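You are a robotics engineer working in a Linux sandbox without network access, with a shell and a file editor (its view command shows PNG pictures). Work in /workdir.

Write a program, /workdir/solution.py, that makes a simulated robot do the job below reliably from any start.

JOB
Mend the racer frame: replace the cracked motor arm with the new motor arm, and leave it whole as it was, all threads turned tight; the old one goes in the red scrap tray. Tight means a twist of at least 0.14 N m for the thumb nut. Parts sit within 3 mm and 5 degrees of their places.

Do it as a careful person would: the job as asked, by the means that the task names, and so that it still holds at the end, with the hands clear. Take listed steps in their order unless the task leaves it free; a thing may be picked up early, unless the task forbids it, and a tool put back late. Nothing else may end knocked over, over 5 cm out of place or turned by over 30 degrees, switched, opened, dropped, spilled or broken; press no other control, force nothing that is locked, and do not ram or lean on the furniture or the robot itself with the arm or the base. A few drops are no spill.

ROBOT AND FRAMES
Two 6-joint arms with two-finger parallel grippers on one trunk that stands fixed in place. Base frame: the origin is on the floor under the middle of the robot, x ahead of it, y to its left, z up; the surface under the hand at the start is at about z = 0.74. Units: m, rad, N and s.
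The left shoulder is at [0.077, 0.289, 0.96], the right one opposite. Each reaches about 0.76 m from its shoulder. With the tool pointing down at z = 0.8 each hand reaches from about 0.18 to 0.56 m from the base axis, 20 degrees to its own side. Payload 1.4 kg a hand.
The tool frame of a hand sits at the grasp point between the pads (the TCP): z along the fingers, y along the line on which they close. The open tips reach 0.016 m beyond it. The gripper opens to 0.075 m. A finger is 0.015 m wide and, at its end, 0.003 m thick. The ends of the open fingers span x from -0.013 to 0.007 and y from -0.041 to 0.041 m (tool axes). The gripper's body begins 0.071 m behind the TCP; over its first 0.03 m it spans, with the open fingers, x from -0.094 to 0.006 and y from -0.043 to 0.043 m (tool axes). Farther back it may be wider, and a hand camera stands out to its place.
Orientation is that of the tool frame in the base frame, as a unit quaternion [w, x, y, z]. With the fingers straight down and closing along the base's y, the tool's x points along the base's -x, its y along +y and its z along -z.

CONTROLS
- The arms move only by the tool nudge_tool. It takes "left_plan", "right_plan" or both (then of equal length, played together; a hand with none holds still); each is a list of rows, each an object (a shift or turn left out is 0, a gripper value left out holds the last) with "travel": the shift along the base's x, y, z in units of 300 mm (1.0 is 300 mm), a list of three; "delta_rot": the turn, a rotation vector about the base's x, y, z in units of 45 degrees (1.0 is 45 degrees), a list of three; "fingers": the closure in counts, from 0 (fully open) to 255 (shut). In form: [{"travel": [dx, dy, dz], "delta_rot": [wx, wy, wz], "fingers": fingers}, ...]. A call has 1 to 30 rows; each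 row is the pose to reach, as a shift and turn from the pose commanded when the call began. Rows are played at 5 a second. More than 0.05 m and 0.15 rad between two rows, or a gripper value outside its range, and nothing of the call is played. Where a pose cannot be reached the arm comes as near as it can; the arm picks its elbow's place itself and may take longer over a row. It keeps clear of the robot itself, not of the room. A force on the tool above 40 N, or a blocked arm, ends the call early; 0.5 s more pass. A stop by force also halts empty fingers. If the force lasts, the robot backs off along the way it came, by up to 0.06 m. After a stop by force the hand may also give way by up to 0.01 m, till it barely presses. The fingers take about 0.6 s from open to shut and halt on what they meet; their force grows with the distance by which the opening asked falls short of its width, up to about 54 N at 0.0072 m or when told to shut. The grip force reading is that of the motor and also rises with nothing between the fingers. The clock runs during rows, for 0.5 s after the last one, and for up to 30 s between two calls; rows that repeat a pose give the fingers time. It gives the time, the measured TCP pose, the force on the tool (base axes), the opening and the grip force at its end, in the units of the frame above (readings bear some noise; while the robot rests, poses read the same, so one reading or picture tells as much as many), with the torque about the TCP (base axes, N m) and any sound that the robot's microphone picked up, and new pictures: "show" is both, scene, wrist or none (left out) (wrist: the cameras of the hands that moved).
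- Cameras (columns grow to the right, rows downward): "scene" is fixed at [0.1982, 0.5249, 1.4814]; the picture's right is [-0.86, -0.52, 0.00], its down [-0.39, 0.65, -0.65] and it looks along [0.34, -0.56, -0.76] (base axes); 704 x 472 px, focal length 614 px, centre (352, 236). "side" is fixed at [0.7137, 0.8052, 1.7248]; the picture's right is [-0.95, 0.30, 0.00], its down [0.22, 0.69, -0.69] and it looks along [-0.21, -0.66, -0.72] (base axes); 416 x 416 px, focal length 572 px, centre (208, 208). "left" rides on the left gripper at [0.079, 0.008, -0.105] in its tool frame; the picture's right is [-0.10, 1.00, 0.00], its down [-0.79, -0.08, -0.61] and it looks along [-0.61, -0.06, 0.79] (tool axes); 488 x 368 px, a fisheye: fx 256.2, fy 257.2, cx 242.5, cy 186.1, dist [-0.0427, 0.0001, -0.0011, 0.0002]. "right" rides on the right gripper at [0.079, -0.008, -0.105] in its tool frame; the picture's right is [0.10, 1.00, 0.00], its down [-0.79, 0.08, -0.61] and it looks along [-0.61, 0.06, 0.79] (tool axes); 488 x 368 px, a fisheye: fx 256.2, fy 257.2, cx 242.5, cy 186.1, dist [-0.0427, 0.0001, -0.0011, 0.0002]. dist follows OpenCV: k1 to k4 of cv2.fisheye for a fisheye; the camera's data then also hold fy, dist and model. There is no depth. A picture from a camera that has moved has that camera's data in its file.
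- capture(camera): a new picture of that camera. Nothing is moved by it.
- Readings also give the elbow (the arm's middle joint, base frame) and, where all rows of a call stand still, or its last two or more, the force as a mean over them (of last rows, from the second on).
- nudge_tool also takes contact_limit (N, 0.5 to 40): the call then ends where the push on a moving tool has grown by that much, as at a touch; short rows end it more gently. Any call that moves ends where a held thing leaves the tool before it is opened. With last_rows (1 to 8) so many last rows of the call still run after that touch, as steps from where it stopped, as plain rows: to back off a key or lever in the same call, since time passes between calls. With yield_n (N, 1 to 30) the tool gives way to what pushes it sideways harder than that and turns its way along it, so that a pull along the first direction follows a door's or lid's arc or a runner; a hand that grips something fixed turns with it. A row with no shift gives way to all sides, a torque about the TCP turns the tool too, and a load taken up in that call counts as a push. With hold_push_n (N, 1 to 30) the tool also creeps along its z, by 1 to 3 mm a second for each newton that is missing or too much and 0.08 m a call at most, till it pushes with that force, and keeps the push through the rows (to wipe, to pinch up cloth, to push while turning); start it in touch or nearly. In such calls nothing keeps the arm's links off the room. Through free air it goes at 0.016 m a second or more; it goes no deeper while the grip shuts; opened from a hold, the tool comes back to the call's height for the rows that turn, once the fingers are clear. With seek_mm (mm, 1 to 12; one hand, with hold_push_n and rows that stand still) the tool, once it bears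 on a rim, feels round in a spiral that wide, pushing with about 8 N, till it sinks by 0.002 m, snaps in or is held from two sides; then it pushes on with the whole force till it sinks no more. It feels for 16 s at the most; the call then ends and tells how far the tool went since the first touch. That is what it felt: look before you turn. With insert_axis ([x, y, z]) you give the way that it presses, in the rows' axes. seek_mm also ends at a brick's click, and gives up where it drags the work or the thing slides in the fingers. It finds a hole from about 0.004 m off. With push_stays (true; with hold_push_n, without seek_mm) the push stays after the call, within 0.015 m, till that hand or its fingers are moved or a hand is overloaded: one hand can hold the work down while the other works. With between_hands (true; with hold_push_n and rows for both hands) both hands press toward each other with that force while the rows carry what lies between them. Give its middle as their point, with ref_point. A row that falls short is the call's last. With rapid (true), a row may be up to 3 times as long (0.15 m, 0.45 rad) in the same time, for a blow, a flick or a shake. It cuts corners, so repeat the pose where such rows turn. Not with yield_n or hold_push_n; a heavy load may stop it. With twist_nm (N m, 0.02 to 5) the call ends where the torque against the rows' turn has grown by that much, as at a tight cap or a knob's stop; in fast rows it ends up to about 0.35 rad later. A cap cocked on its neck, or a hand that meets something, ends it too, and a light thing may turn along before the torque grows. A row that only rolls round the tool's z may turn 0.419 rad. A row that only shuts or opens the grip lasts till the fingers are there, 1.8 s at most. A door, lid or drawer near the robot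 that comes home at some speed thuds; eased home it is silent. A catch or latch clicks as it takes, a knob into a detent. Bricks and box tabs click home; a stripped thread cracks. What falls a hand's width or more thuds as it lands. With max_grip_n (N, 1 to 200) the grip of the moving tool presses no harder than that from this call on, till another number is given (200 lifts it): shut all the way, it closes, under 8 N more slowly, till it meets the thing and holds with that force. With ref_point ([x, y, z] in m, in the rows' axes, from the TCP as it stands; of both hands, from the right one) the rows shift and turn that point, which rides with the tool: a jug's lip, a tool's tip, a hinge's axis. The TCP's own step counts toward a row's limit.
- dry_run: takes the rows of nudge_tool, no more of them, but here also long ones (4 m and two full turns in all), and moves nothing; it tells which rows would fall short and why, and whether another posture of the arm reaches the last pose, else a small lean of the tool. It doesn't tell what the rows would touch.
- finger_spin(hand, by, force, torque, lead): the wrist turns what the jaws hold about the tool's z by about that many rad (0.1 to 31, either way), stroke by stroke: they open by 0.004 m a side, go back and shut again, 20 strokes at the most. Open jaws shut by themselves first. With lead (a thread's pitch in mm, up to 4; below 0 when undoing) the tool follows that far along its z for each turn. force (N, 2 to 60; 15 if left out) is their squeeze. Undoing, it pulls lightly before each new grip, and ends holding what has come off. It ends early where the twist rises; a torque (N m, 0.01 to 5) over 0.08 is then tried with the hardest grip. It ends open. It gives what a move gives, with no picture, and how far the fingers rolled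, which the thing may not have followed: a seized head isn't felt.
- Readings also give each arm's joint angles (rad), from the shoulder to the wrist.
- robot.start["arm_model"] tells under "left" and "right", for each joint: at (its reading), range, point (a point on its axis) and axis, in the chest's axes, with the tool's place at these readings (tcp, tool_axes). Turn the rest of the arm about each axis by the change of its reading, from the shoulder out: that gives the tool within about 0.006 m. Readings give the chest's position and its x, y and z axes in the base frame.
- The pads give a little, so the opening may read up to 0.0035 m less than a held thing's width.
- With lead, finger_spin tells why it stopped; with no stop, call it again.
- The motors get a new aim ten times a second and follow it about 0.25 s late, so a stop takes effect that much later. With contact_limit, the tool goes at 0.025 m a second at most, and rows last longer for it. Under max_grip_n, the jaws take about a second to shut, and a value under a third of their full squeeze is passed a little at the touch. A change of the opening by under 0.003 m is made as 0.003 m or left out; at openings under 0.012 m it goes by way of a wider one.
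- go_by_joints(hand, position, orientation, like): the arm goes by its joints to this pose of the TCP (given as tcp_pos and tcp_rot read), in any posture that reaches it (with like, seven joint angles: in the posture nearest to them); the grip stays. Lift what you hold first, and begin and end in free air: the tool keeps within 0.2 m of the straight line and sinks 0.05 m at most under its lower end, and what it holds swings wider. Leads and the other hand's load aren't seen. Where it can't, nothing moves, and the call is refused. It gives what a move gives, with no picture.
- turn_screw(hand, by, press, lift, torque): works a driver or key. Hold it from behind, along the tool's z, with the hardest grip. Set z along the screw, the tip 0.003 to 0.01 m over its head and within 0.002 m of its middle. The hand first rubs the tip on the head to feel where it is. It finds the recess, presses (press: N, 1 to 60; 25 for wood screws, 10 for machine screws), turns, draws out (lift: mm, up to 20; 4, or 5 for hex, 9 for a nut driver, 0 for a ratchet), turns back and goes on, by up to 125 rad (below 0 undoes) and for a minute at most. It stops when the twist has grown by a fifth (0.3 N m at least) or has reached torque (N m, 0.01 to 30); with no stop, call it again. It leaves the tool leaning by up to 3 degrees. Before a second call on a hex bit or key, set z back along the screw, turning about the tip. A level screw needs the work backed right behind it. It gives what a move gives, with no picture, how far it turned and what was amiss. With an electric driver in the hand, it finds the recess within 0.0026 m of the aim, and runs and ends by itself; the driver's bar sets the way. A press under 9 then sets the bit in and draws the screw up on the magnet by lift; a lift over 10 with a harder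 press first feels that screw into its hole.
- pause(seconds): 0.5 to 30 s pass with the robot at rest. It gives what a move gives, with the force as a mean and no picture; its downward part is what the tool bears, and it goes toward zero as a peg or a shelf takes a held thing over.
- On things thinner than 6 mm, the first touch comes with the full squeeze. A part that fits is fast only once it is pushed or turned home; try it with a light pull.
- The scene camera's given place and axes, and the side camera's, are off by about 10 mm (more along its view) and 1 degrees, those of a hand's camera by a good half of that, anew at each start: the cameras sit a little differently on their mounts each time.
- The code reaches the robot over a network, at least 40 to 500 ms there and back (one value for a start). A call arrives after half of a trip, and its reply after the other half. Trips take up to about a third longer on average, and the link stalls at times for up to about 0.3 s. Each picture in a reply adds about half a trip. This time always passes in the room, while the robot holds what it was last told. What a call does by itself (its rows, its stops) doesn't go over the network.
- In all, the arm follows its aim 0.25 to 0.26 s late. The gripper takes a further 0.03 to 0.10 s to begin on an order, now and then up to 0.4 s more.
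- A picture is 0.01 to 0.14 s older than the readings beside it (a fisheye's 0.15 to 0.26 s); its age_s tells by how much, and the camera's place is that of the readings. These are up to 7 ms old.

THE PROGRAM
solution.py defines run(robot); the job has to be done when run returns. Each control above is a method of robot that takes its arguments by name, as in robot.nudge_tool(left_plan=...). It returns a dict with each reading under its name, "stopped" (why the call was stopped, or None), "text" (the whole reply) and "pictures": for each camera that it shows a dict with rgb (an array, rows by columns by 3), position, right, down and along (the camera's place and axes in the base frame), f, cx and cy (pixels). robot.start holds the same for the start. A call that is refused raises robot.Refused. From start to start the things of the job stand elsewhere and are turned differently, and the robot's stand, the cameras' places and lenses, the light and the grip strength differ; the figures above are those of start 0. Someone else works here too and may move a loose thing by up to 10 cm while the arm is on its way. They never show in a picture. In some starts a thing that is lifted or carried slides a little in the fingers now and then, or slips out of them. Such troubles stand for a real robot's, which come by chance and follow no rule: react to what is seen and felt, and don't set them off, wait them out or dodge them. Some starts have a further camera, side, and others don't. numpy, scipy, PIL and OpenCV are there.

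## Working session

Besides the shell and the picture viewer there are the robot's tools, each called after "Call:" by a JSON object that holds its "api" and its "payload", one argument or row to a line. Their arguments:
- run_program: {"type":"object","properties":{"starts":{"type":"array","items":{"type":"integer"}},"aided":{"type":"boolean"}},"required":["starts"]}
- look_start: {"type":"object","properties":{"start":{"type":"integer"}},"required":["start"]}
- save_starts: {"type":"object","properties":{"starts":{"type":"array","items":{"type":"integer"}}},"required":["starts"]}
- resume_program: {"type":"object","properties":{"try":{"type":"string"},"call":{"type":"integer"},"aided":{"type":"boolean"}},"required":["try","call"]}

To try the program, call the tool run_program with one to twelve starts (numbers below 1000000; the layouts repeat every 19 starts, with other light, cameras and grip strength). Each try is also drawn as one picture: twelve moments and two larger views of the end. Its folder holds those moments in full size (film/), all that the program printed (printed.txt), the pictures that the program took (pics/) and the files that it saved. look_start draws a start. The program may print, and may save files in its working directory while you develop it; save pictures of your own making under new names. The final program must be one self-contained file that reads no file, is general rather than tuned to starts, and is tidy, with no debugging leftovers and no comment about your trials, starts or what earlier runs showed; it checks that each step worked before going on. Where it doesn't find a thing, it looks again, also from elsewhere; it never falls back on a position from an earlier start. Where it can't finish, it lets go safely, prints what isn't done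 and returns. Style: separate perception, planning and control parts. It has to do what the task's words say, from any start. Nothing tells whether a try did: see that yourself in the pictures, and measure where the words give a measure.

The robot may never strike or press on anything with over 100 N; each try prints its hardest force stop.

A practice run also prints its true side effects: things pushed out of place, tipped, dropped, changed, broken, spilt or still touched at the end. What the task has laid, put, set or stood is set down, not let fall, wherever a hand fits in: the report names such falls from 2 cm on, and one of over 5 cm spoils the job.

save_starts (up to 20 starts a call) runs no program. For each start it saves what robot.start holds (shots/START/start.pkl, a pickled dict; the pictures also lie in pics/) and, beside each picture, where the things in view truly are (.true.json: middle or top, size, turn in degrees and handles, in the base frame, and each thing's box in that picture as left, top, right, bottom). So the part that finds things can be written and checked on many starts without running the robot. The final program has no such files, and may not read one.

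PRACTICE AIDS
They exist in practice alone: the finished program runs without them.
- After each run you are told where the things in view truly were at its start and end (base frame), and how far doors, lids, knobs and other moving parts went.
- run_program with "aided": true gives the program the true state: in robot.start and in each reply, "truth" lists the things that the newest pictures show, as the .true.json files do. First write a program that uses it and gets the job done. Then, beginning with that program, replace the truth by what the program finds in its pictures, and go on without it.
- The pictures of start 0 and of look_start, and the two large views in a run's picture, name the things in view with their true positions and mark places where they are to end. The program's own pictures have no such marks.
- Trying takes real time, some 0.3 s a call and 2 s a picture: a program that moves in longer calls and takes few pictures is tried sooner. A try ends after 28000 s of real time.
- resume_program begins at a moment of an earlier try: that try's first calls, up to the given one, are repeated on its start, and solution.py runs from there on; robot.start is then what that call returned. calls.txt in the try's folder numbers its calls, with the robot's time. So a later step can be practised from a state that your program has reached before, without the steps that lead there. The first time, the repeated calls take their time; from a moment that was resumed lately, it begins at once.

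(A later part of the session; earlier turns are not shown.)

View /workdir/v/s.png

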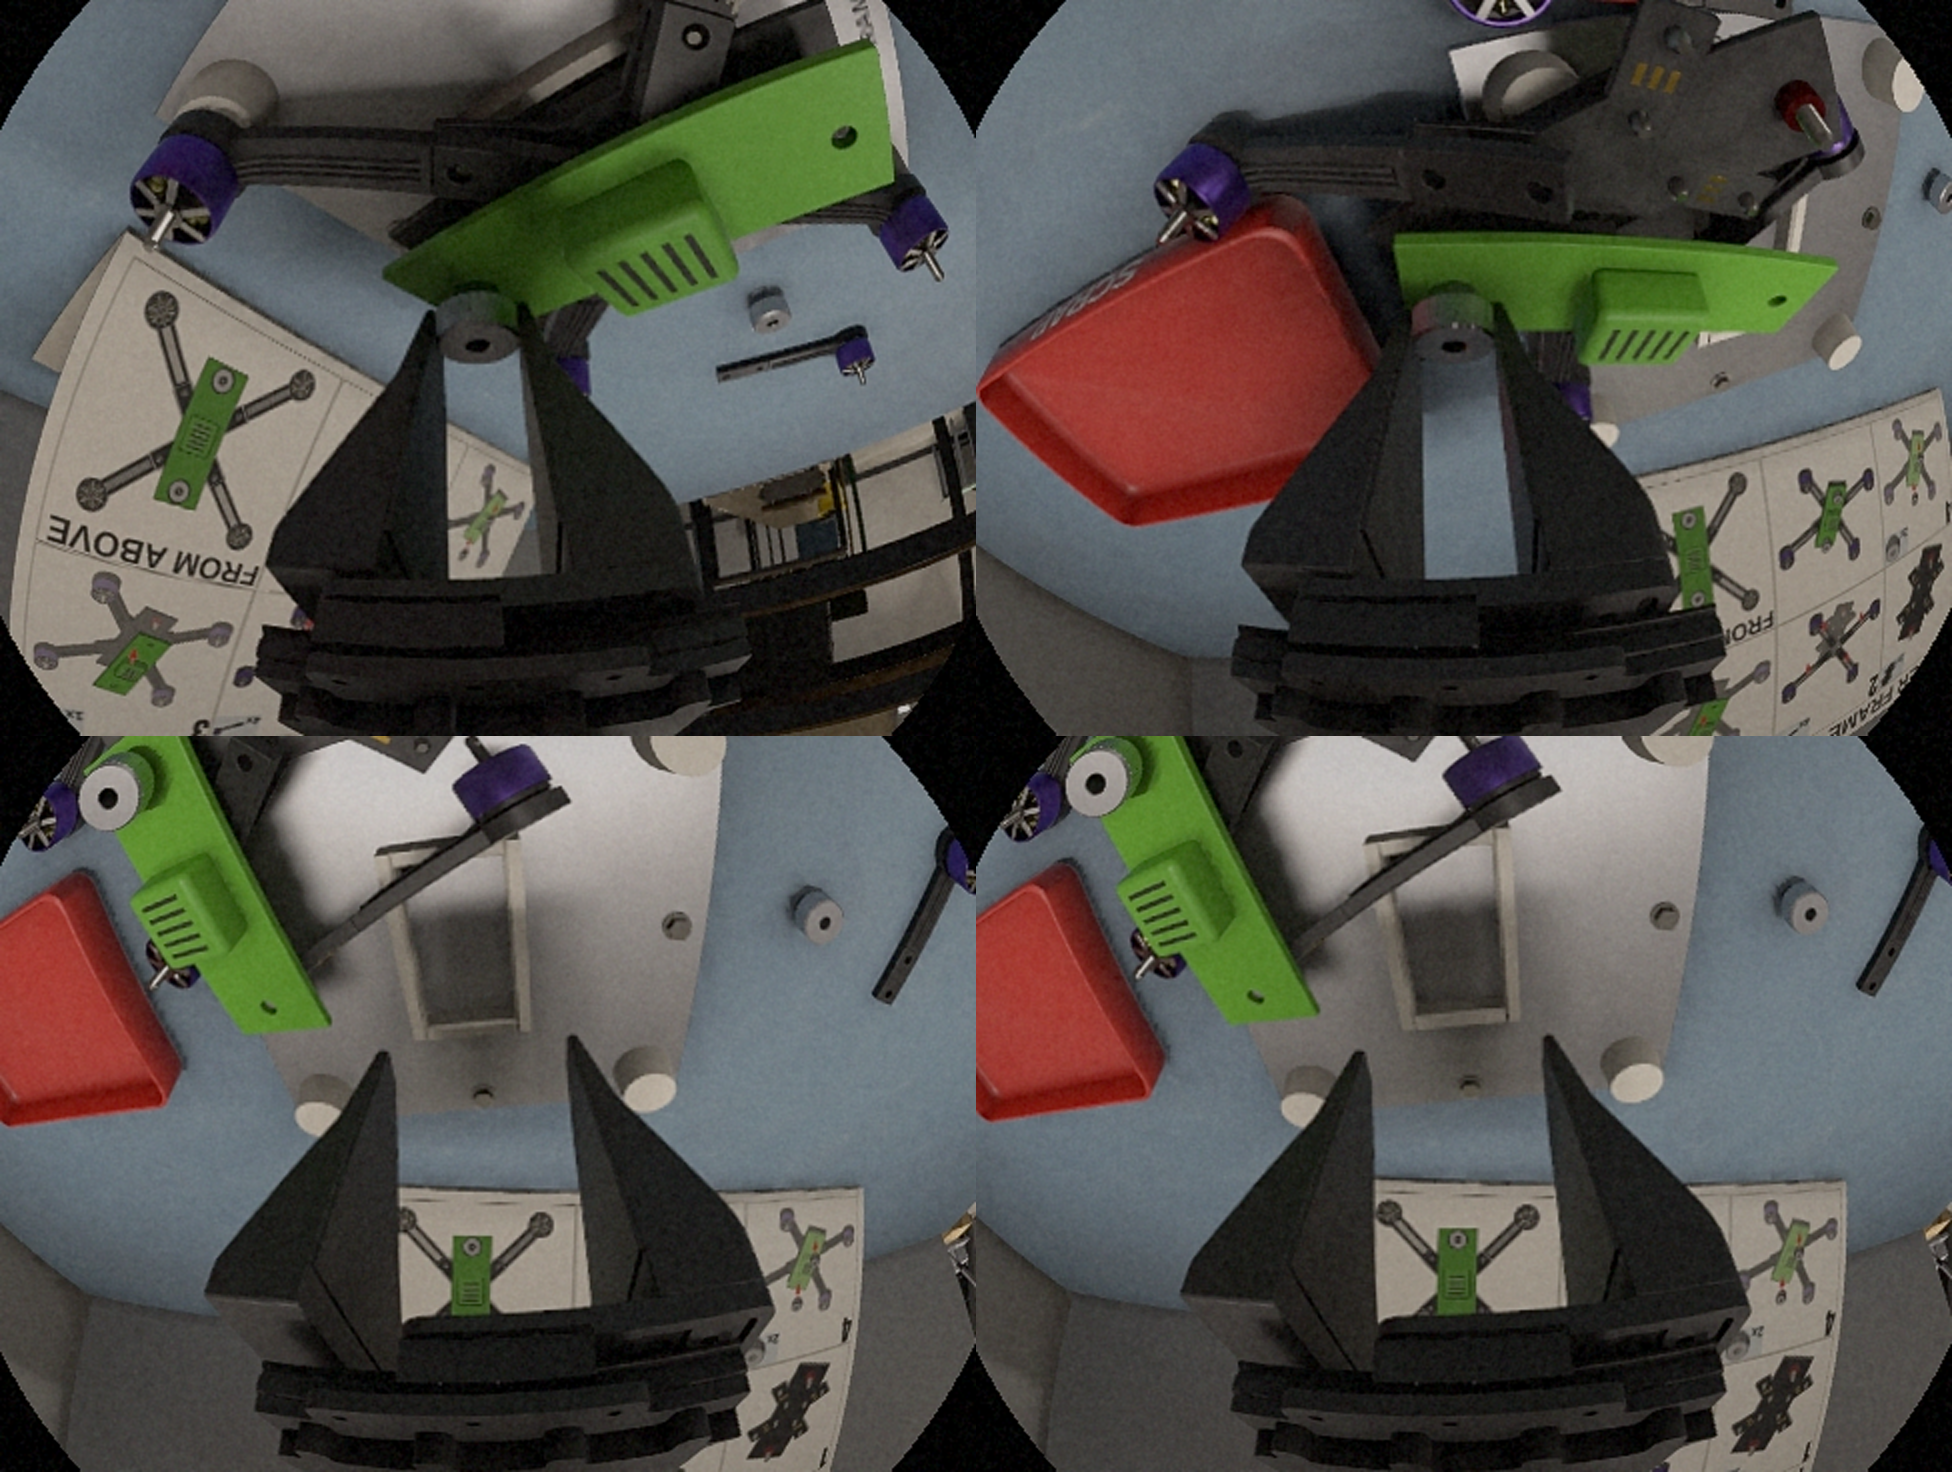

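```bash
cd /workdir/dev; wc -l *.py; cat mk.sh; cat geo.py cam.py kin.py
```

```text
   20 all.py
   56 arm.py
  143 belief.py
  160 bench.py
   47 cam.py
   81 dbg.py
   32 dv.py
   68 find.py
  104 geo.py
  113 hand.py
  201 job.py
   66 kin.py
    9 load.py
   17 mont.py
    1 opt.py
  129 plan.py
   96 shapes.py
  211 skills.py
  176 solids.py
    7 sv.py
   19 t22.py
 1756 total
#!/bin/bash
cd /workdir/dev; cat geo.py cam.py kin.py solids.py shapes.py belief.py find.py arm.py bench.py plan.py hand.py skills.py job.py "$@" > ../solution.py; python3 -m py_compile ../solution.py
import copy
import math
from dataclasses import dataclass
from functools import partial

import cv2
import numpy as np
from scipy.spatial import ConvexHull
from scipy.spatial.transform import Rotation

MM = 1e-3
DEG = math.pi / 180
TABLE_HEIGHT = 0.74


def turn(vector):
    """Rotation matrix of a rotation vector."""
    return cv2.Rodrigues(np.array(vector, float))[0]


def turn_of(matrix):
    """Rotation vector of a rotation matrix."""
    return Rotation.from_matrix(matrix).as_rotvec()


def pose(position=(0, 0, 0), rotation=None):
    out = np.eye(4)
    out[:3, 3] = position
    if rotation is not None:
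        out[:3, :3] = rotation
    return out


def flat_pose(x, y, z, yaw=0.0):
    return pose((x, y, z), turn((0, 0, yaw)))


def inverse(frame):
    return pose(-frame[:3, :3].T @ frame[:3, 3], frame[:3, :3].T)


def carry(frame, points):
    """Points given in a frame, expressed in that frame's parent."""
    return np.asarray(points, float) @ frame[:3, :3].T + frame[:3, 3]


def raised(frame, height):
    return pose((0, 0, height)) @ frame


def yaw_of(frame):
    return math.atan2(frame[1, 0], frame[0, 0])


def tilt_of(frame):
    return math.acos(min(1.0, frame[2, 2]))


def levelled(frame, height):
    return flat_pose(frame[0, 3], frame[1, 3], height, yaw_of(frame))


def wrap(angle):
    return (angle + math.pi) % (2 * math.pi) - math.pi


def unit(vectors):
    return vectors / (np.linalg.norm(vectors, axis=-1, keepdims=True) + 1e-12)


def ramp(values, zero, one):
    return np.clip((values - zero) / (one - zero), 0, 1)


def nudged(frame, twist, pivot):
    """A frame shifted by twist[:3] and turned by twist[3:] about a pivot, all in its parent's axes."""
    rotation = turn(twist[3:])
    return pose(pivot + twist[:3] - rotation @ pivot, rotation) @ frame


def twist_between(old, new, pivot):
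    """The twist for which nudged(old, twist, pivot) equals new."""
    change = new @ inverse(old)
    return np.r_[carry(change, pivot) - pivot, turn_of(change[:3, :3])]


def adjoint(frame):
    """Matrix that expresses a twist about a frame's origin, in its axes, as one of its parent."""
    x, y, z = frame[:3, 3]
    out = np.zeros((6, 6))
    out[:3, :3] = out[3:, 3:] = frame[:3, :3]
    out[:3, 3:] = np.array([[0, -z, y], [z, 0, -x], [-y, x, 0]]) @ frame[:3, :3]
    return out


def spread(shift, angle):
    """Covariance of a twist from its standard deviations in millimetres and degrees."""
    return np.diag(np.r_[np.broadcast_to(shift, 3) * MM, np.broadcast_to(angle, 3) * DEG] ** 2)


def flat_spread(shift, angle):
    return spread((shift, shift, 0), (0, 0, angle))


class View:
    """One picture with its lens and the camera pose that the robot reports for it."""

    def __init__(self, picture):
        self.rgb = np.asarray(picture["rgb"], np.float32)
        self.focal = np.array([picture["f"], picture.get("fy", picture["f"])], float)
        self.fisheye = picture.get("model") == "fisheye"
        self.centre = np.array([picture["cx"], picture["cy"]], float) - (0.0 if self.fisheye else 0.5)
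        self.dist = np.asarray(picture["dist"], float) if self.fisheye else np.zeros(4)
        axes = np.column_stack([picture["right"], picture["down"], picture["along"]])
        self.reported = pose(picture["position"], Rotation.from_matrix(axes).as_matrix())

    def _bent(self, angle):
        square = angle * angle
        k = self.dist
        return angle * (1 + square * (k[0] + square * (k[1] + square * (k[2] + square * k[3]))))

    def project(self, points):
        """Pixels of points given in the camera's frame."""
        off_axis = np.hypot(points[..., 0], points[..., 1]) + 1e-12
        if self.fisheye:
            radius = self._bent(np.arctan2(off_axis, points[..., 2]))
        else:
            radius = off_axis / np.maximum(points[..., 2], 1e-6)
        return points[..., :2] * (radius / off_axis)[..., None] * self.focal + self.centre

    def rays(self, pixels):
        """Unit directions of pixels in the camera's frame."""
        plane = (np.asarray(pixels, float) - self.centre) / self.focal
        radius = np.linalg.norm(plane, axis=-1) + 1e-12
        angle = radius.copy() if self.fisheye else np.arctan(radius)
        for _ in range(6 if self.fisheye else 0):
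            angle = np.minimum(angle + radius - self._bent(angle), 1.6)
        return np.concatenate([plane * (np.sin(angle) / radius)[..., None], np.cos(angle)[..., None]], -1)

    def shows(self, pixels, margin=4):
        height, width = self.rgb.shape[:2]
        inside = (pixels >= margin).all(-1) & (pixels[..., 0] < width - margin) & (pixels[..., 1] < height - margin)
        if self.fisheye:
            inside &= np.linalg.norm((pixels - self.centre) / self.focal, axis=-1) < 0.96
        return inside

    def sample(self, pixels):
        """Colours at pixels of the shape (rows, columns, 2)."""
        return cv2.remap(self.rgb, pixels.astype(np.float32), None, cv2.INTER_LINEAR, borderMode=cv2.BORDER_REPLICATE)


MOVING_JOINTS = [0, 1, 3, 4, 5, 6]


class Chain:
    """Forward and inverse kinematics of one arm, as its motors read it."""

    def __init__(self, model, chest):
        self.zero = np.array(model["at"])[MOVING_JOINTS]
        self.limits = np.array(model["range"])[MOVING_JOINTS]
        self.points = carry(chest, np.array(model["point"])[MOVING_JOINTS])
        self.axes = unit(np.array(model["axis"])[MOVING_JOINTS] @ chest[:3, :3].T)
        tool_axes = Rotation.from_matrix(np.array(model["tool_axes"]).T).as_matrix()
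        self.tool = chest @ pose(model["tcp"], tool_axes)

    def shifted(self, offsets):
        """The same arm with its joints lying off their readings by these offsets."""
        other = copy.copy(self)
        other.zero = self.zero - offsets
        return other

    def forward(self, joints):
        """The tool's pose, and its twist about the TCP for a unit turn of each joint."""
        rotations = map(turn, self.axes * (joints - self.zero)[:, None])
        frame, axes, points = np.eye(4), np.empty((6, 3)), np.empty((6, 3))
        for i, rotation in enumerate(rotations):
            axes[i], points[i] = frame[:3, :3] @ self.axes[i], carry(frame, self.points[i])
            frame = frame @ pose(self.points[i] - rotation @ self.points[i], rotation)
        tool = frame @ self.tool
        return tool, np.hstack([np.cross(axes, tool[:3, 3] - points), axes]).T

    def tool_at(self, joints):
        return self.forward(joints)[0]

    def margin(self, joints):
        return min((joints - self.limits[:, 0]).min(), (self.limits[:, 1] - joints).min())

    def within(self, joints):
        return np.clip(joints, self.limits[:, 0] + 0.01, self.limits[:, 1] - 0.01)

    def guess(self, goal):
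        """Rough joint angles for a pose: the first and the last joint turned as its bearing and heading ask."""
        bearings = [math.atan2(*(frame[:2, 3] - self.points[0, :2])[::-1]) for frame in (self.tool, goal)]
        swing = wrap(bearings[1] - bearings[0])
        joints = self.zero.copy()
        joints[0] += swing * np.sign(self.axes[0, 2])
        joints[5] = wrap(joints[5] + (yaw_of(goal) - yaw_of(self.tool) - swing) * np.sign(self.axes[5, 2]))
        return self.within(joints)

    def solve(self, goal, seed):
        """Joint angles for a tool pose, near a seed, and whether they reach it; if not, the position comes first."""
        joints = np.array(seed, float)
        weights = np.array([1, 1, 1, 0.05, 0.05, 0.05])
        low, high = self.limits.T + [[0.02], [-0.02]]
        for _ in range(40):
            tool, jacobian = self.forward(joints)
            error = twist_between(tool, goal, tool[:3, 3]) * weights
            jacobian = jacobian * weights[:, None]
            for _ in range(2):
                step = np.linalg.solve(jacobian.T @ jacobian + 1e-6 * np.eye(6), jacobian.T @ error)
                jacobian = jacobian * ~(((joints <= low) & (step < 0)) | ((joints >= high) & (step > 0)))
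            joints = np.clip(joints + step / max(1.0, np.abs(step).max() / 0.3), low, high)
            if np.abs(step).max() < 1e-4:
                break
        return joints, bool(np.linalg.norm(error) < 1e-4)
```

```bash
cd /workdir/dev; cat solids.py shapes.py
```

```text
# Typical look of each material: log brightness, log blue over red, log green over the other two.
LOOKS = {"table": (4.85, 0.29, 0.0), "metal": (5.0, 0.0, 0.0), "dark": (3.9, 0.0, 0.0), "black": (3.2, 0.0, 0.0),
         "green": (4.5, -0.55, 0.8), "purple": (4.15, 0.65, -0.7), "red": (4.65, -1.2, -0.6), "shiny": (4.6, 0.0, 0.0)}
MATERIALS = list(LOOKS) + ["unknown"]
SHINY, UNKNOWN = MATERIALS.index("shiny"), MATERIALS.index("unknown")
LOOK_TABLE = np.array(list(LOOKS.values()))
LOOK_SPREAD = np.array([0.45, 0.12, 0.12])
EDGE_STEP = 2 * MM


def look_of(rgb):
    """Brightness and two hue measures, on log scales so that shade and colour cast become offsets."""
    red, green, blue = np.moveaxis(np.log(rgb + 8.0), -1, 0)
    return np.stack([np.log(rgb.mean(-1) + 8.0), blue - red, green - (red + blue) / 2], -1)


def circle(x, y, z, radius, count=None):
    """Points and tangents around a level circle."""
    count = count or max(12, round(2 * math.pi * radius / EDGE_STEP * 1.5))
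    angles = np.arange(count) * 2 * math.pi / count
    spokes = np.column_stack([np.cos(angles), np.sin(angles), np.zeros(count)])
    return (x, y, z) + spokes * radius, np.cross((0, 0, 1), spokes)


class Solid:
    """A convex piece of a model, perhaps with upright holes, and sample points along its sharp edges."""

    def __init__(self, corners, material, lines=(), holes=()):
        corners = np.asarray(corners, float)
        self.planes = np.unique(ConvexHull(corners).equations.round(9), axis=0)
        self.middle = (corners.min(0) + corners.max(0)) / 2
        self.radius = np.linalg.norm(corners - self.middle, axis=1).max()
        self.material, self.holes = MATERIALS.index(material), np.array(holes).reshape(-1, 3) * MM
        edges = [(np.empty((0, 3)), np.empty((0, 3)))]
        for start, end in lines:
            count = max(1, round(np.linalg.norm(end - start) / EDGE_STEP))
            edges.append((start + ((np.arange(count) + 0.5) / count)[:, None] * (end - start),
                          np.tile(unit(end - start), (count, 1))))
        edges += [circle(x, y, z, radius) for x, y, radius in self.holes for z in (corners[:, 2].min(), corners[:, 2].max())]
        self.points, self.tangents = map(np.vstack, zip(*edges))

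    def edges(self, eye):
        return self.points, self.tangents

    def hits(self, eye, rays):
        """Which rays from the eye meet the solid, and how far they run before they do."""
        offset = self.middle - eye
        along = rays @ offset
        near = np.flatnonzero((offset @ offset - along ** 2 < self.radius ** 2) & (along > -self.radius))
        if not len(near):
            return near, near
        rays = rays[near]
        slope = rays @ self.planes[:, :3].T + 1e-12
        crossing = -(self.planes[:, :3] @ eye + self.planes[:, 3]) / slope
        enter = np.where(slope < 0, crossing, -np.inf).max(1)
        leave = np.where(slope > 0, crossing, np.inf).min(1)
        for x, y, radius in self.holes:
            spot = eye[:2] + enter[:, None] * rays[:, :2] - (x, y)
            room = np.maximum(radius ** 2 - (spot ** 2).sum(1), 0)
            speed, drift = (rays[:, :2] ** 2).sum(1) + 1e-12, (spot * rays[:, :2]).sum(1)
            enter = enter + (room > 0) * (np.sqrt(drift ** 2 + speed * room) - drift) / speed
        met = (enter < leave) & (enter > 0)
        return near[met], enter[met]


class Block(Solid):
    """An upright box, given by its spans in millimetres and a turn about z."""

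    def __init__(self, xs, ys, zs, material, yaw=0.0, holes=()):
        ring = [(xs[0], ys[0]), (xs[1], ys[0]), (xs[1], ys[1]), (xs[0], ys[1])]
        low, high = (np.array([(x, y, z) for x, y in ring]) * MM @ turn((0, 0, yaw)).T for z in zs)
        lines = [(rim[i - 1], rim[i]) for rim in (low, high) for i in range(4)] + list(zip(low, high))
        super().__init__(np.vstack([low, high]), material, () if material in ("unknown", "table") else lines, holes)


class Drum(Solid):
    """An upright cylinder, given in millimetres."""

    def __init__(self, x, y, radius, zs, material):
        self.axis, self.rim, self.zs = np.array([x, y]) * MM, radius * MM, np.array(zs) * MM
        super().__init__(np.vstack([circle(*self.axis, z, self.rim * 1.006, 20)[0] for z in self.zs]), material)
        if self.material != UNKNOWN:
            self.points, self.tangents = map(np.vstack, zip(*[circle(*self.axis, z, self.rim) for z in self.zs]))

    def edges(self, eye):
        offset = eye[:2] - self.axis
        count = round((self.zs[1] - self.zs[0]) / EDGE_STEP * 1.5)
        if self.material == UNKNOWN or not count or np.linalg.norm(offset) < 1.5 * self.rim:
            return self.points, self.tangents
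        half = math.acos(self.rim / np.linalg.norm(offset))
        heights = self.zs[0] + (np.arange(count) + 0.5) / count * (self.zs[1] - self.zs[0])
        sides = [(self.axis[0] + self.rim * math.cos(angle), self.axis[1] + self.rim * math.sin(angle), z)
                 for angle in math.atan2(offset[1], offset[0]) + np.array([-half, half]) for z in heights]
        return np.vstack([self.points, sides]), np.vstack([self.tangents, np.tile((0, 0, 1), (2 * count, 1))])


def first_hits(shapes, frames, rays):
    """Depth and material of what each camera ray meets first, for shapes at poses in the camera's frame."""
    depth, material = np.full(len(rays), np.inf), np.full(len(rays), UNKNOWN)
    for shape, frame in zip(shapes, frames):
        eye, local = inverse(frame)[:3, 3], rays @ frame[:3, :3]
        for solid in shape:
            which, reach = solid.hits(eye, local)
            nearer = reach < depth[which]
            depth[which[nearer]], material[which[nearer]] = reach[nearer], solid.material
    return depth, material


class Outline:
    """The edges that a picture should show of some shapes, each with the change of look expected across it."""

    def __init__(self, view, shapes, frames):
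        edges = [(*solid.edges(inverse(frame)[:3, 3]), number, solid.material)
                 for number, (shape, frame) in enumerate(zip(shapes, frames)) for solid in shape]
        self.view = view
        self.points, tangents = (np.vstack([edge[k] for edge in edges]) for k in (0, 1))
        self.owner, own = (np.concatenate([np.full(len(edge[0]), edge[k]) for edge in edges]) for k in (2, 3))
        seen = self.seen(frames)
        pixels = view.project(seen)
        keep = np.flatnonzero(view.shows(pixels, 7) & (seen[:, 2] > 0))
        ahead = seen[keep] + 1e-4 * np.einsum("eij,ej->ei", frames[self.owner[keep], :3, :3], tangents[keep])
        normals = unit(view.project(ahead) - pixels[keep])[:, ::-1] * (1, -1)
        probes = pixels[keep] + normals * np.array([0, -0.8, 0.8, -2.2, 2.2])[:, None, None]
        depth, material = (hit.reshape(5, -1) for hit in first_hits(shapes, frames, view.rays(probes.reshape(-1, 2))))
        plain = ((depth[0] > np.linalg.norm(seen[keep], axis=1) - 0.7 * MM) & (material[1] != material[2])
                 & (material[1] == material[3]) & (material[2] == material[4])
                 & (material[1:3] == own[keep]).any(0) & (material[1:3] != UNKNOWN).all(0))
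        self.index = keep[plain]
        self.points, self.owner, self.normals = self.points[self.index], self.owner[self.index], normals[plain]
        sides = material[1:3, plain]
        self.either_way = (sides == SHINY).any(0)
        change = LOOK_TABLE[sides[1]] - LOOK_TABLE[sides[0]]
        weights = change / LOOK_SPREAD ** 2
        self.weights = weights / (weights * change).sum(1, keepdims=True)

    def seen(self, frames):
        frames = frames[self.owner]
        return np.einsum("eij,ej->ei", frames[:, :3, :3], self.points) + frames[:, :3, 3]

    def _rise(self, change):
        """How much of the expected change of look is there, for changes of the shape (edges, trials, 3)."""
        return np.where(self.either_way[:, None], np.linalg.norm(change / LOOK_SPREAD, axis=-1),
                        np.einsum("etc,ec->et", change, self.weights))

    def support(self, pixels):
        """How well the picture shows each edge at trial pixels of the shape (edges, trials, 2), from 0 to 1."""
        step = 1.8 * self.normals[:, None]
        change = look_of(self.view.sample(pixels + step)) - look_of(self.view.sample(pixels - step))
        return np.clip(self._rise(change) / 0.6, 0, 1) * self.view.shows(pixels)

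    def match(self, frames, reach):
        """The picture's edge near each model edge, within a reach in pixels, and how clear it is."""
        pixels, rows = self.view.project(self.seen(frames)), np.arange(len(self.points))[:, None]
        steps = np.arange(-reach - 3.5, reach + 3.6, 0.5)
        line = pixels[:, None] + steps[:, None] * self.normals[:, None]
        aside = self.normals[:, None, ::-1] * (1, -1)
        colours = sum(self.view.sample(line + shift * aside) for shift in (-0.8, 0, 0.8)) / 3
        looks = look_of(colours)
        rise = self._rise(looks[:, 6:] - looks[:, :-6])[:, 4:-4]
        score = np.sqrt(np.clip(rise, 0, 1.5)) * np.exp(-0.5 * (steps[7:-7] / (1.3 * reach)) ** 2)
        best = score.argmax(1)[:, None]
        around = colours[rows, best + 7 + np.arange(-5, 6)]
        slope = np.einsum("etc,ec->et", np.diff(around, axis=1), unit(around[:, 8] - around[:, 2]))
        slope = np.maximum(slope - 0.35 * slope.max(1, keepdims=True), 0)
        offset = steps[best[:, 0] + 7] + slope @ np.arange(-2.25, 2.3, 0.5) / (slope.sum(1) + 1e-9)
        return pixels + offset[:, None] * self.normals, ramp(rise[rows, best][:, 0], 0.15, 0.5)

    def gaps(self, frames, found):
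        """Distance in pixels from each found edge to the model's, and its slope for a twist of the edge's owner."""
        seen = self.seen(frames)
        pixels = self.view.project(seen + np.vstack([np.zeros(3), np.eye(3) * 1e-6])[:, None])
        gaps = ((pixels - found) * self.normals).sum(-1)
        slope = np.einsum("ie,eij->ej", (gaps[1:] - gaps[0]) / 1e-6, frames[self.owner, :3, :3])
        return gaps[0], np.hstack([slope, np.cross(self.points, slope)])


MOTOR_AT, PINS_AT, STUDS_AT = 112, (18, 42), (-52, 52)
SEAT_YAWS = [(45 + 90 * k) * DEG for k in range(4)]
ARM_SEATS = [flat_pose(0, 0, 23 * MM, yaw) for yaw in SEAT_YAWS]
PLATE_SEAT = flat_pose(0, 0, 29 * MM)
NUT_SEATS = [flat_pose(x * MM, 0, 33 * MM) for x in STUDS_AT]
THREAD_PITCH, THREAD_LENGTH = 1 * MM, 6 * MM
TRAY_FLOOR = 4 * MM

TABLE_SHAPE = [Block((-1500, 1500), (-1500, 1500), (-20, 0), "table")]
BACKDROP_SHAPE = [Solid(np.array([(x, y, z) for x in (-0.9, 0.9) for y in (-0.9, 0.9) for z in (0.3, 0.31)]), "metal")]
JIG_SHAPE = [Block((-101, 101), (-101, 101), (0, 3), "metal"), Block((-36, 36), (-27, 27), (3, 20.5), "unknown"),
             *(Drum(MOTOR_AT * math.cos(yaw), MOTOR_AT * math.sin(yaw), 14.5, (3, 23), "unknown") for yaw in SEAT_YAWS)]
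BODY_SHAPE = [Block((-65, 65), (-22, 22), (20.5, 23), "dark"),
              *(Block((0, 49), (-9, 9), (20.5, 23), "dark", yaw) for yaw in SEAT_YAWS),
              *(Drum(r * math.cos(yaw), r * math.sin(yaw), 1.45, (29, 29.1), "metal") for yaw in SEAT_YAWS for r in PINS_AT),
              *(Drum(x, 0, 5.9, (23, 28.9), "red") for x in STUDS_AT),
              *(Drum(x, 0, 2.4, (28.9, 39.2), "metal") for x in STUDS_AT)]
ARM_SHAPE = [Block((12, MOTOR_AT), (-8, 8), (0, 6), "dark", holes=[(r, 0, 2.9) for r in PINS_AT]),
             Drum(MOTOR_AT, 0, 15, (0, 6), "dark"), Drum(MOTOR_AT, 0, 13, (6, 9.3), "dark"),
             Drum(MOTOR_AT, 0, 14, (9.3, 20.3), "purple"), Drum(MOTOR_AT, 0, 12.5, (20.3, 23.5), "unknown"),
             Drum(MOTOR_AT, 0, 3, (23, 35), "unknown")]
CRACKED_SHAPE = ARM_SHAPE + [Block((47, 69), (-9, 9), (-1, 7), "unknown"), Block((69, 89.6), (-8.5, 8.5), (-0.5, 6.5), "red")]
PLATE_SHAPE = [Block((-65.2, 65.2), (-22, 22), (0, 3.3), "green", holes=[(x, 0, 3.55) for x in STUDS_AT]),
               Block((-16, 16), (-15, 15), (3.3, 20), "green")]
NUT_SHAPE = [Drum(0, 0, 10.9, (5.5, 15.5), "shiny"), Drum(0, 0, 8, (0, 5.5), "unknown"), Drum(0, 0, 3.25, (15.4, 15.55), "black")]
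TRAY_SHAPE = [Block((-94, 94), (-64.5, 64.5), (0, 3.5), "red"),
              *(Block(xs, (-64.5, 64.5), (0, 28), "red") for xs in ((-94, -88), (88, 94))),
              *(Block((-94, 94), ys, (0, 28), "red") for ys in ((-64.5, -58), (58, 64.5)))]

# Cuts through a finger in the tool's frame, in millimetres: z, near x, far x, thickness.
FINGER_CUTS = [(16, 5.5, -5.3, 2.6), (5, 6, -15.5, 4.1), (-12, 6, -27.6, 7.1), (-46, 6, -64, 21.4)]


def finger_rings(opening, side, grow):
    return [np.array([(x, side * (opening / MM / 2 + y), z + grow) for x, y in
                      ((near + grow, -grow), (near + grow, thick + grow), (far - grow, 2.3), (far - grow, -grow))]) * MM
            for z, near, far, thick in FINGER_CUTS]


def finger_shapes(opening, exact=False):
    """Both fingers in the tool's frame: exact, or grown a little as a cover for what they hide."""
    solids = [Block((-96, 14), (-80, 80), (-80, -44), "unknown")]
    for side in (-1, 1):
        rings = finger_rings(opening, side, 0.0 if exact else 0.8)
        for low, high in zip(rings, rings[1:]):
            lines = [(low[1], high[1]), (low[3], high[3])] + ([(low[0], low[1]), (low[0], low[3])] if low is rings[0] else [])
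            solids.append(Solid(np.vstack([low, high]), "dark" if exact else "unknown", lines if exact else ()))
    return solids


def pairs(points):
    """Points with their mirror images across both level axes."""
    return sorted({(i * x, j * y, z) for x, y, z in points for i in (-1, 1) for j in (-1, 1)})


def ring(radius, z, count=8):
    return [tuple(point) for point in circle(0, 0, z, radius, count)[0]]


@dataclass(eq=False)
class Kind:
    """A kind of thing, in millimetres."""

    name: str
    shape: list
    marks: dict  # spots by which it is recognised from above, by the look they must have
    symmetry: int = 1  # how often it looks the same in a full turn; 0 if it is round
    spine: tuple = (0,)  # places along its x axis that cover its footprint
    holes: tuple = (0,)  # places along its x axis that have to line up when it is fitted
    depth: float = 0  # how far it sinks over its pins or studs
    spot: tuple = (0, 0, 0)  # where the fingertips take it
    width: float = 0  # its width there
    height: float = 0  # its height there


RACER_MARKS = {"green": pairs([(0, 0, 49), (30, 0, 33), (30, 14, 33), (45, 17, 33), (60, 17, 33)]),
               "purple": pairs([(79, 79, 39)]),
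               "grey": pairs([(35, 35, 29), (0, 50, 6), (25, 80, 6), (85, 30, 6)]),
               "table": pairs([(0, 122, 0), (30, 122, 0), (122, 0, 0), (122, 30, 0)])}
ARM_MARKS = {"purple": [(MOTOR_AT, 0, 16)], "grey": [(x, 0, 5) for x in (26, 32, 52, 60, 68, 76)],
             "table": [(x, y, 0) for x in (15, 35, 55) for y in (-18, 18)] + [(0, 0, 0)]}
ARM = Kind("motor arm", ARM_SHAPE, ARM_MARKS, 1, (15, 50, 85, 115), PINS_AT, 6, (65, 0, 0.7), 16, 6)
CRACKED = Kind("cracked motor arm", CRACKED_SHAPE,
               {"purple": [(MOTOR_AT, 0, 16)], "grey": [(x, 0, 5) for x in (20, 26, 32, 38)], "red": [(75, 0, 6), (83, 0, 6)]},
               1, ARM.spine, PINS_AT, 6, (65, 0, 0), 16, 6)
PLATE = Kind("clamp plate", PLATE_SHAPE,
             {"green": pairs([(0, 0, 20), (35, 0, 4), (35, 16, 4), (60, 16, 4)]),
              "not green": pairs([(74, 0, 0), (74, 15, 0), (40, 31, 0), (60, 31, 0)])},
             2, (-55, -20, 20, 55), STUDS_AT, 10.5, (0, 0, 7), 30, 20)
NUT = Kind("thumb nut", NUT_SHAPE, {"grey": ring(6.5, 16), "black": [(0, 0, 16)], "table": ring(26, 0)},
           0, spot=(0, 0, 4), width=21, height=16)
TRAY = Kind("scrap tray", TRAY_SHAPE,
            {"red": pairs([(0, 0, 4), (40, 20, 4), (90, 0, 28), (90, 40, 28), (0, 60, 28), (70, 60, 28)]),
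             "not red": pairs([(106, 0, 14), (106, 45, 14), (0, 77, 14), (70, 77, 14)])}, 2)
```

```bash
cd /workdir/dev; cat belief.py find.py arm.py
```

```text
EDGE_NOISE = 0.8
MODEL_SLACK = spread(0.1, 0.05)


class Belief:
    """One joint Gaussian estimate of the errors of the arms and the poses of the cameras and parts."""

    def __init__(self):
        self.nodes, self.doubt = [], np.zeros((0, 0))

    def enrol(self, node, covariance):
        size = len(self.doubt)
        node.span = slice(size, size + len(covariance))
        self.nodes.append(node)
        self.doubt = np.pad(self.doubt, (0, len(covariance)))
        self.loosen(node, covariance)

    def loosen(self, node, covariance):
        self.doubt[node.span, node.span] += covariance

    def restate(self, node, rows):
        """Let a node's error become this linear function of all the errors."""
        self.doubt[node.span] = rows @ self.doubt
        self.doubt[:, node.span] = self.doubt @ rows.T

    def rows(self, node, matrix):
        out = np.zeros((len(matrix), len(self.doubt)))
        out[:, node.span] = matrix
        return out

    def remember(self):
        return [node.state for node in self.nodes], self.doubt.copy()

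    def recall(self, memory, change=None):
        """Go back to a remembered estimate, moved by a change of the errors if one is given."""
        states, doubt = memory
        self.doubt = doubt.copy()
        for node, state in zip(self.nodes, states):
            node.state = state if change is None else node.shifted(state, change[node.span])

    def explain(self, body, camera, frame):
        """The likeliest change of the errors that shows a body at this pose in the camera's frame."""
        twist = twist_between(np.eye(4), inverse(body.world) @ camera.world @ frame, np.zeros(3))
        slope = body.slope_against(camera)
        return self.doubt @ slope.T @ np.linalg.solve(slope @ self.doubt @ slope.T + spread(1, 1), twist)

    def fit(self, view, camera, bodies, reaches, change=None, bystanders=()):
        """Refine the estimate on a picture's edges. Gives how many of each body's edges agree, and how many should.

        Bystanders hide what lies behind them, but their own edges are not relied on."""
        memory = self.remember()
        change = np.zeros(len(self.doubt)) if change is None else change
        self.recall(memory, change)
        shapes, doubt = [body.shape for body in bodies], self.doubt
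        trusted = relied_on = np.array([body not in bystanders for body in bodies])
        agreement = np.zeros((2, len(bodies)))

        def frames():
            back = inverse(camera.world)
            return np.array([back @ body.world for body in bodies])

        for reach in (*reaches, reaches[-1]):
            outline = Outline(view, shapes, frames())
            if not len(outline.points):
                break
            found, clarity = outline.match(frames(), reach)
            slopes = {k: bodies[k].slope_against(camera) for k in np.unique(outline.owner) if trusted[k]}
            for _ in range(3):
                gaps, jacobian = outline.gaps(frames(), found)
                weights = clarity / (1 + (gaps / (0.3 * reach)) ** 2) / EDGE_NOISE ** 2
                stiffness, pull = np.zeros_like(doubt), np.zeros(len(doubt))
                for k, slope in slopes.items():
                    own = outline.owner == k
                    weighted = jacobian[own].T * weights[own]
                    soften = slope.T @ np.linalg.inv(np.eye(6) + weighted @ jacobian[own] @ MODEL_SLACK)
                    stiffness += soften @ weighted @ jacobian[own] @ slope
                    pull += soften @ weighted @ gaps[own]
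                doubt = np.linalg.solve(np.eye(len(doubt)) + memory[1] @ stiffness, memory[1])
                change = doubt @ (stiffness @ change - pull)
                self.recall(memory, change)
            agree = (np.abs(outline.gaps(frames(), found)[0]) < 1.0) & (clarity > 0.3)
            agreement = np.array([np.bincount(outline.owner, counted, len(bodies)) for counted in (agree, None)])
            trusted = relied_on & ((agreement[0] > 0.4 * agreement[1]) | (reach > 3))
        self.doubt = (doubt + doubt.T) / 2
        return dict(zip(bodies, agreement.T))


class Body:
    """A part or a camera: a pose relative to its parent, or to the room if it has none."""

    def __init__(self, belief, shape=(), frame=None, parent=None, covariance=np.zeros((6, 6))):
        self.belief, self.shape, self.parent = belief, shape, parent
        self.placed = frame is not None
        self.state = frame if self.placed else np.eye(4)
        belief.enrol(self, covariance)

    @staticmethod
    def shifted(state, twist):
        return state @ pose(twist[:3], turn(twist[3:]))

    @property
    def world(self):
        return self.parent.world @ self.state if self.parent else self.state

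    def slope(self):
        """The body's twist in the room for a unit change of each error."""
        own = self.belief.rows(self, adjoint(self.world))
        return own + self.parent.slope() if self.parent else own

    def slope_against(self, other):
        return adjoint(inverse(self.world)) @ (self.slope() - other.slope() if other else self.slope())

    def put(self, frame, covariance, parent=None):
        """Forget what was known of the pose, and assume this one."""
        self.belief.restate(self, self.belief.rows(self, np.zeros((6, 6))))
        self.belief.loosen(self, covariance)
        self.state, self.parent, self.placed = frame, parent, True

    def attach(self, parent):
        """From now on the body moves with this parent."""
        self.belief.restate(self, self.slope_against(parent))
        self.state, self.parent = inverse(parent.world) @ self.world, parent

    def loosen(self, covariance, pivot=(0, 0, 0)):
        """Allow for a chance movement about a point of the body."""
        about = adjoint(pose(pivot))
        self.belief.loosen(self, about @ covariance @ about.T)


class Part(Body):
    """A body that can be picked up or moved."""

    def __init__(self, belief, kind):
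        super().__init__(belief, kind.shape)
        self.kind = kind

    def spine(self):
        return carry(self.world, [(x * MM, 0, 0) for x in self.kind.spine])

    def holes(self):
        return np.array([(x * MM, 0, 0) for x in self.kind.holes])


CELL = 3 * MM
WORK_AREA = np.array([[0.12, -0.48], [0.72, 0.63]])


def table_look(view, camera):
    """The table's look in a picture: the commonest bright hue over the work area."""
    spots = np.stack(np.meshgrid(*(np.linspace(low, high, 60) for low, high in WORK_AREA.T), TABLE_HEIGHT), -1)
    pixels = view.project(carry(inverse(camera), spots[:, :, 0]))
    looks = look_of(view.sample(pixels))[view.shows(pixels)]
    looks = looks[(looks[:, 0] > 4.1) & (np.abs(looks[:, 1] - 0.3) < 0.35) & (np.abs(looks[:, 2]) < 0.2)]
    if len(looks) < 30:
        return np.array(LOOKS["table"])
    crowd = (np.abs(looks[:, 1] - looks[:, 1, None]) < 0.04).sum(1)
    return np.median(looks[np.abs(looks[:, 1] - looks[crowd.argmax(), 1]) < 0.07], axis=0)


class Overhead:
    """A picture seen as from above: how much each spot of the work area looks like each kind of surface."""

    def __init__(self, view, camera, table, covers=()):
        self.view, self.back = view, inverse(camera)
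        shade, blue, green = np.moveaxis(look_of(cv2.GaussianBlur(view.rgb, (0, 0), 0.8)) - table, -1, 0)
        plain = ramp(np.abs(green), 0.25, 0.13)
        red = ramp(blue, -0.6, -0.85) * ramp(green, -0.15, -0.3)
        leaf = ramp(green, 0.2, 0.35) * ramp(blue, -0.3, -0.45)
        wide = np.ones((5, 5))
        self.kinds = {
            "table": plain * ramp(np.abs(blue), 0.17, 0.1) * ramp(shade, -1.2, -0.8),
            "grey": plain * np.maximum(ramp(blue, -0.08, -0.16) * ramp(blue, -0.6, -0.45), ramp(shade, -0.5, -0.9)),
            "black": cv2.dilate(ramp(shade - cv2.blur(shade, (11, 11)), -0.1, -0.35), wide),
            "purple": cv2.blur(cv2.dilate(ramp(green, -0.15, -0.3) * ramp(blue, -0.1, 0.05), wide), (3, 3)),
            "green": leaf, "not green": 1 - leaf, "red": red, "not red": 1 - red}
        self.clear = np.ones(shade.shape, np.float32)
        if covers:
            coarse = np.stack(np.meshgrid(*(np.arange(2, size, 4) for size in shade.shape[::-1])), -1)
            depth = first_hits([c.shape for c in covers], [self.back @ c.world for c in covers], view.rays(coarse.reshape(-1, 2)))[0]
            free = np.isinf(depth).reshape(coarse.shape[:2]).astype(np.float32)
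            self.clear = cv2.resize(cv2.erode(free, np.ones((3, 3))), shade.shape[::-1])

    def layer(self, kind, xs, ys, height, unseen):
        spots = np.stack(np.meshgrid(xs, ys, TABLE_HEIGHT + height, indexing="ij"), -1)[:, :, 0]
        pixels = self.view.project(carry(self.back, spots)).astype(np.float32)
        seen = self.view.shows(pixels) * cv2.remap(self.clear, pixels, None, cv2.INTER_LINEAR)
        return (seen * cv2.remap(self.kinds[kind], pixels, None, cv2.INTER_LINEAR) + (1 - seen) * unseen).astype(np.float32)

    def locate(self, marks, area, yaws, allowed=None):
        """The pose on the table at which a thing's marks fit best, and how well they do, from 0 to 1."""
        border = math.ceil(max(math.hypot(x, y) for spots in marks.values() for x, y, _ in spots) * MM / CELL)
        xs, ys = (np.arange(low - border * CELL, high + border * CELL, CELL) for low, high in np.transpose(area))
        layers = {(kind, z): self.layer(kind, xs, ys, z * MM, 0.45)
                  for kind, spots in marks.items() for z in {spot[2] for spot in spots}}
        xs, ys = xs[border:-border], ys[border:-border]
        start = np.ones((len(xs), len(ys)), np.float32)
        if allowed:
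            start *= allowed(np.stack(np.meshgrid(xs, ys, indexing="ij"), -1))
        best = 0.0, flat_pose(xs[0], ys[0], TABLE_HEIGHT)
        for yaw in yaws:
            score = start.copy()
            for kind, spots in marks.items():
                cells = border + np.round(carry(flat_pose(0, 0, 0, yaw), spots) * MM / CELL).astype(int)
                score *= sum(layers[kind, spot[2]][i:i + len(xs), j:j + len(ys)] for spot, (i, j, _) in zip(spots, cells)) / len(spots)
            score = cv2.blur(score, (3, 3)) / 2 + score / 2
            i, j = np.unravel_index(score.argmax(), score.shape)
            if score[i, j] > best[0]:
                best = float(score[i, j]), flat_pose(xs[i], ys[j], TABLE_HEIGHT, yaw)
        return best


PASSING_ERRORS = np.array([5, 5, 7, 7, 5, 5]) * 1e-3


class Arm:
    """Where a hand truly is: its readings corrected by steady joint offsets, a shifted base and passing errors."""

    def __init__(self, belief, start, side):
        chest = pose(start["chest position"], Rotation.from_matrix(np.array(start["chest axes"]).T).as_matrix())
        self.belief, self.side, self.chain = belief, side, Chain(start["arm_model"][side], chest)
        self.state, self.joints = np.zeros(15), self.chain.zero
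        belief.enrol(self, np.diag(np.r_[np.full(6, 0.035), 0.012, 0.012, 0.004, PASSING_ERRORS] ** 2))
        self.fingers = Body(belief, frame=np.eye(4), parent=self)
        self.note(start)
        mount = inverse(self.read) @ View(start["pictures"][side]).reported
        self.camera = Body(belief, frame=mount, parent=self, covariance=spread(6, 0.5))

    def note(self, reply):
        """Take in the readings of a reply; the passing errors change as the arm moves."""
        w, x, y, z = reply[self.side + "_tcp_rot"]
        self.read = pose(reply[self.side + "_tcp_pos"], Rotation.from_quat([x, y, z, w]).as_matrix())
        self.opening = reply[self.side + "_grip_width"]
        joints = self.chain.solve(self.read, np.array(reply[self.side + "_joint angles"])[MOVING_JOINTS])[0]
        travel = np.abs(joints - self.joints)
        kept = math.exp(-travel.max() / 0.5)
        play = 0.0004 + np.minimum(0.002, travel / 2 + travel.max() / 20)
        fade = np.r_[np.ones(9), np.full(6, kept)]
        self.joints, self.state = joints, self.state * fade
        self.belief.restate(self, self.belief.rows(self, np.diag(fade)))
        self.belief.loosen(self, np.diag(np.r_[np.zeros(9), PASSING_ERRORS ** 2 * (1 - kept ** 2) + play ** 2]))

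    @staticmethod
    def shifted(state, change):
        return state + change

    @property
    def offsets(self):
        return self.state[:6] + self.state[9:]

    def world_at(self, joints):
        return pose(self.state[6:9]) @ self.chain.tool_at(joints + self.offsets)

    @property
    def world(self):
        return self.world_at(self.joints)

    def slope(self):
        tool, jacobian = self.chain.forward(self.joints + self.offsets)
        about = adjoint(pose(tool[:3, 3] + self.state[6:9]))
        return self.belief.rows(self, about @ np.hstack([jacobian, np.eye(6)[:, :3], jacobian]))

    def joints_for(self, goal, seed=None):
        """The joint readings that put the tool truly at a pose, and whether they do."""
        chain = self.chain.shifted(self.offsets)
        return chain.solve(pose(-self.state[6:9]) @ goal, chain.guess(goal) if seed is None else seed)
```

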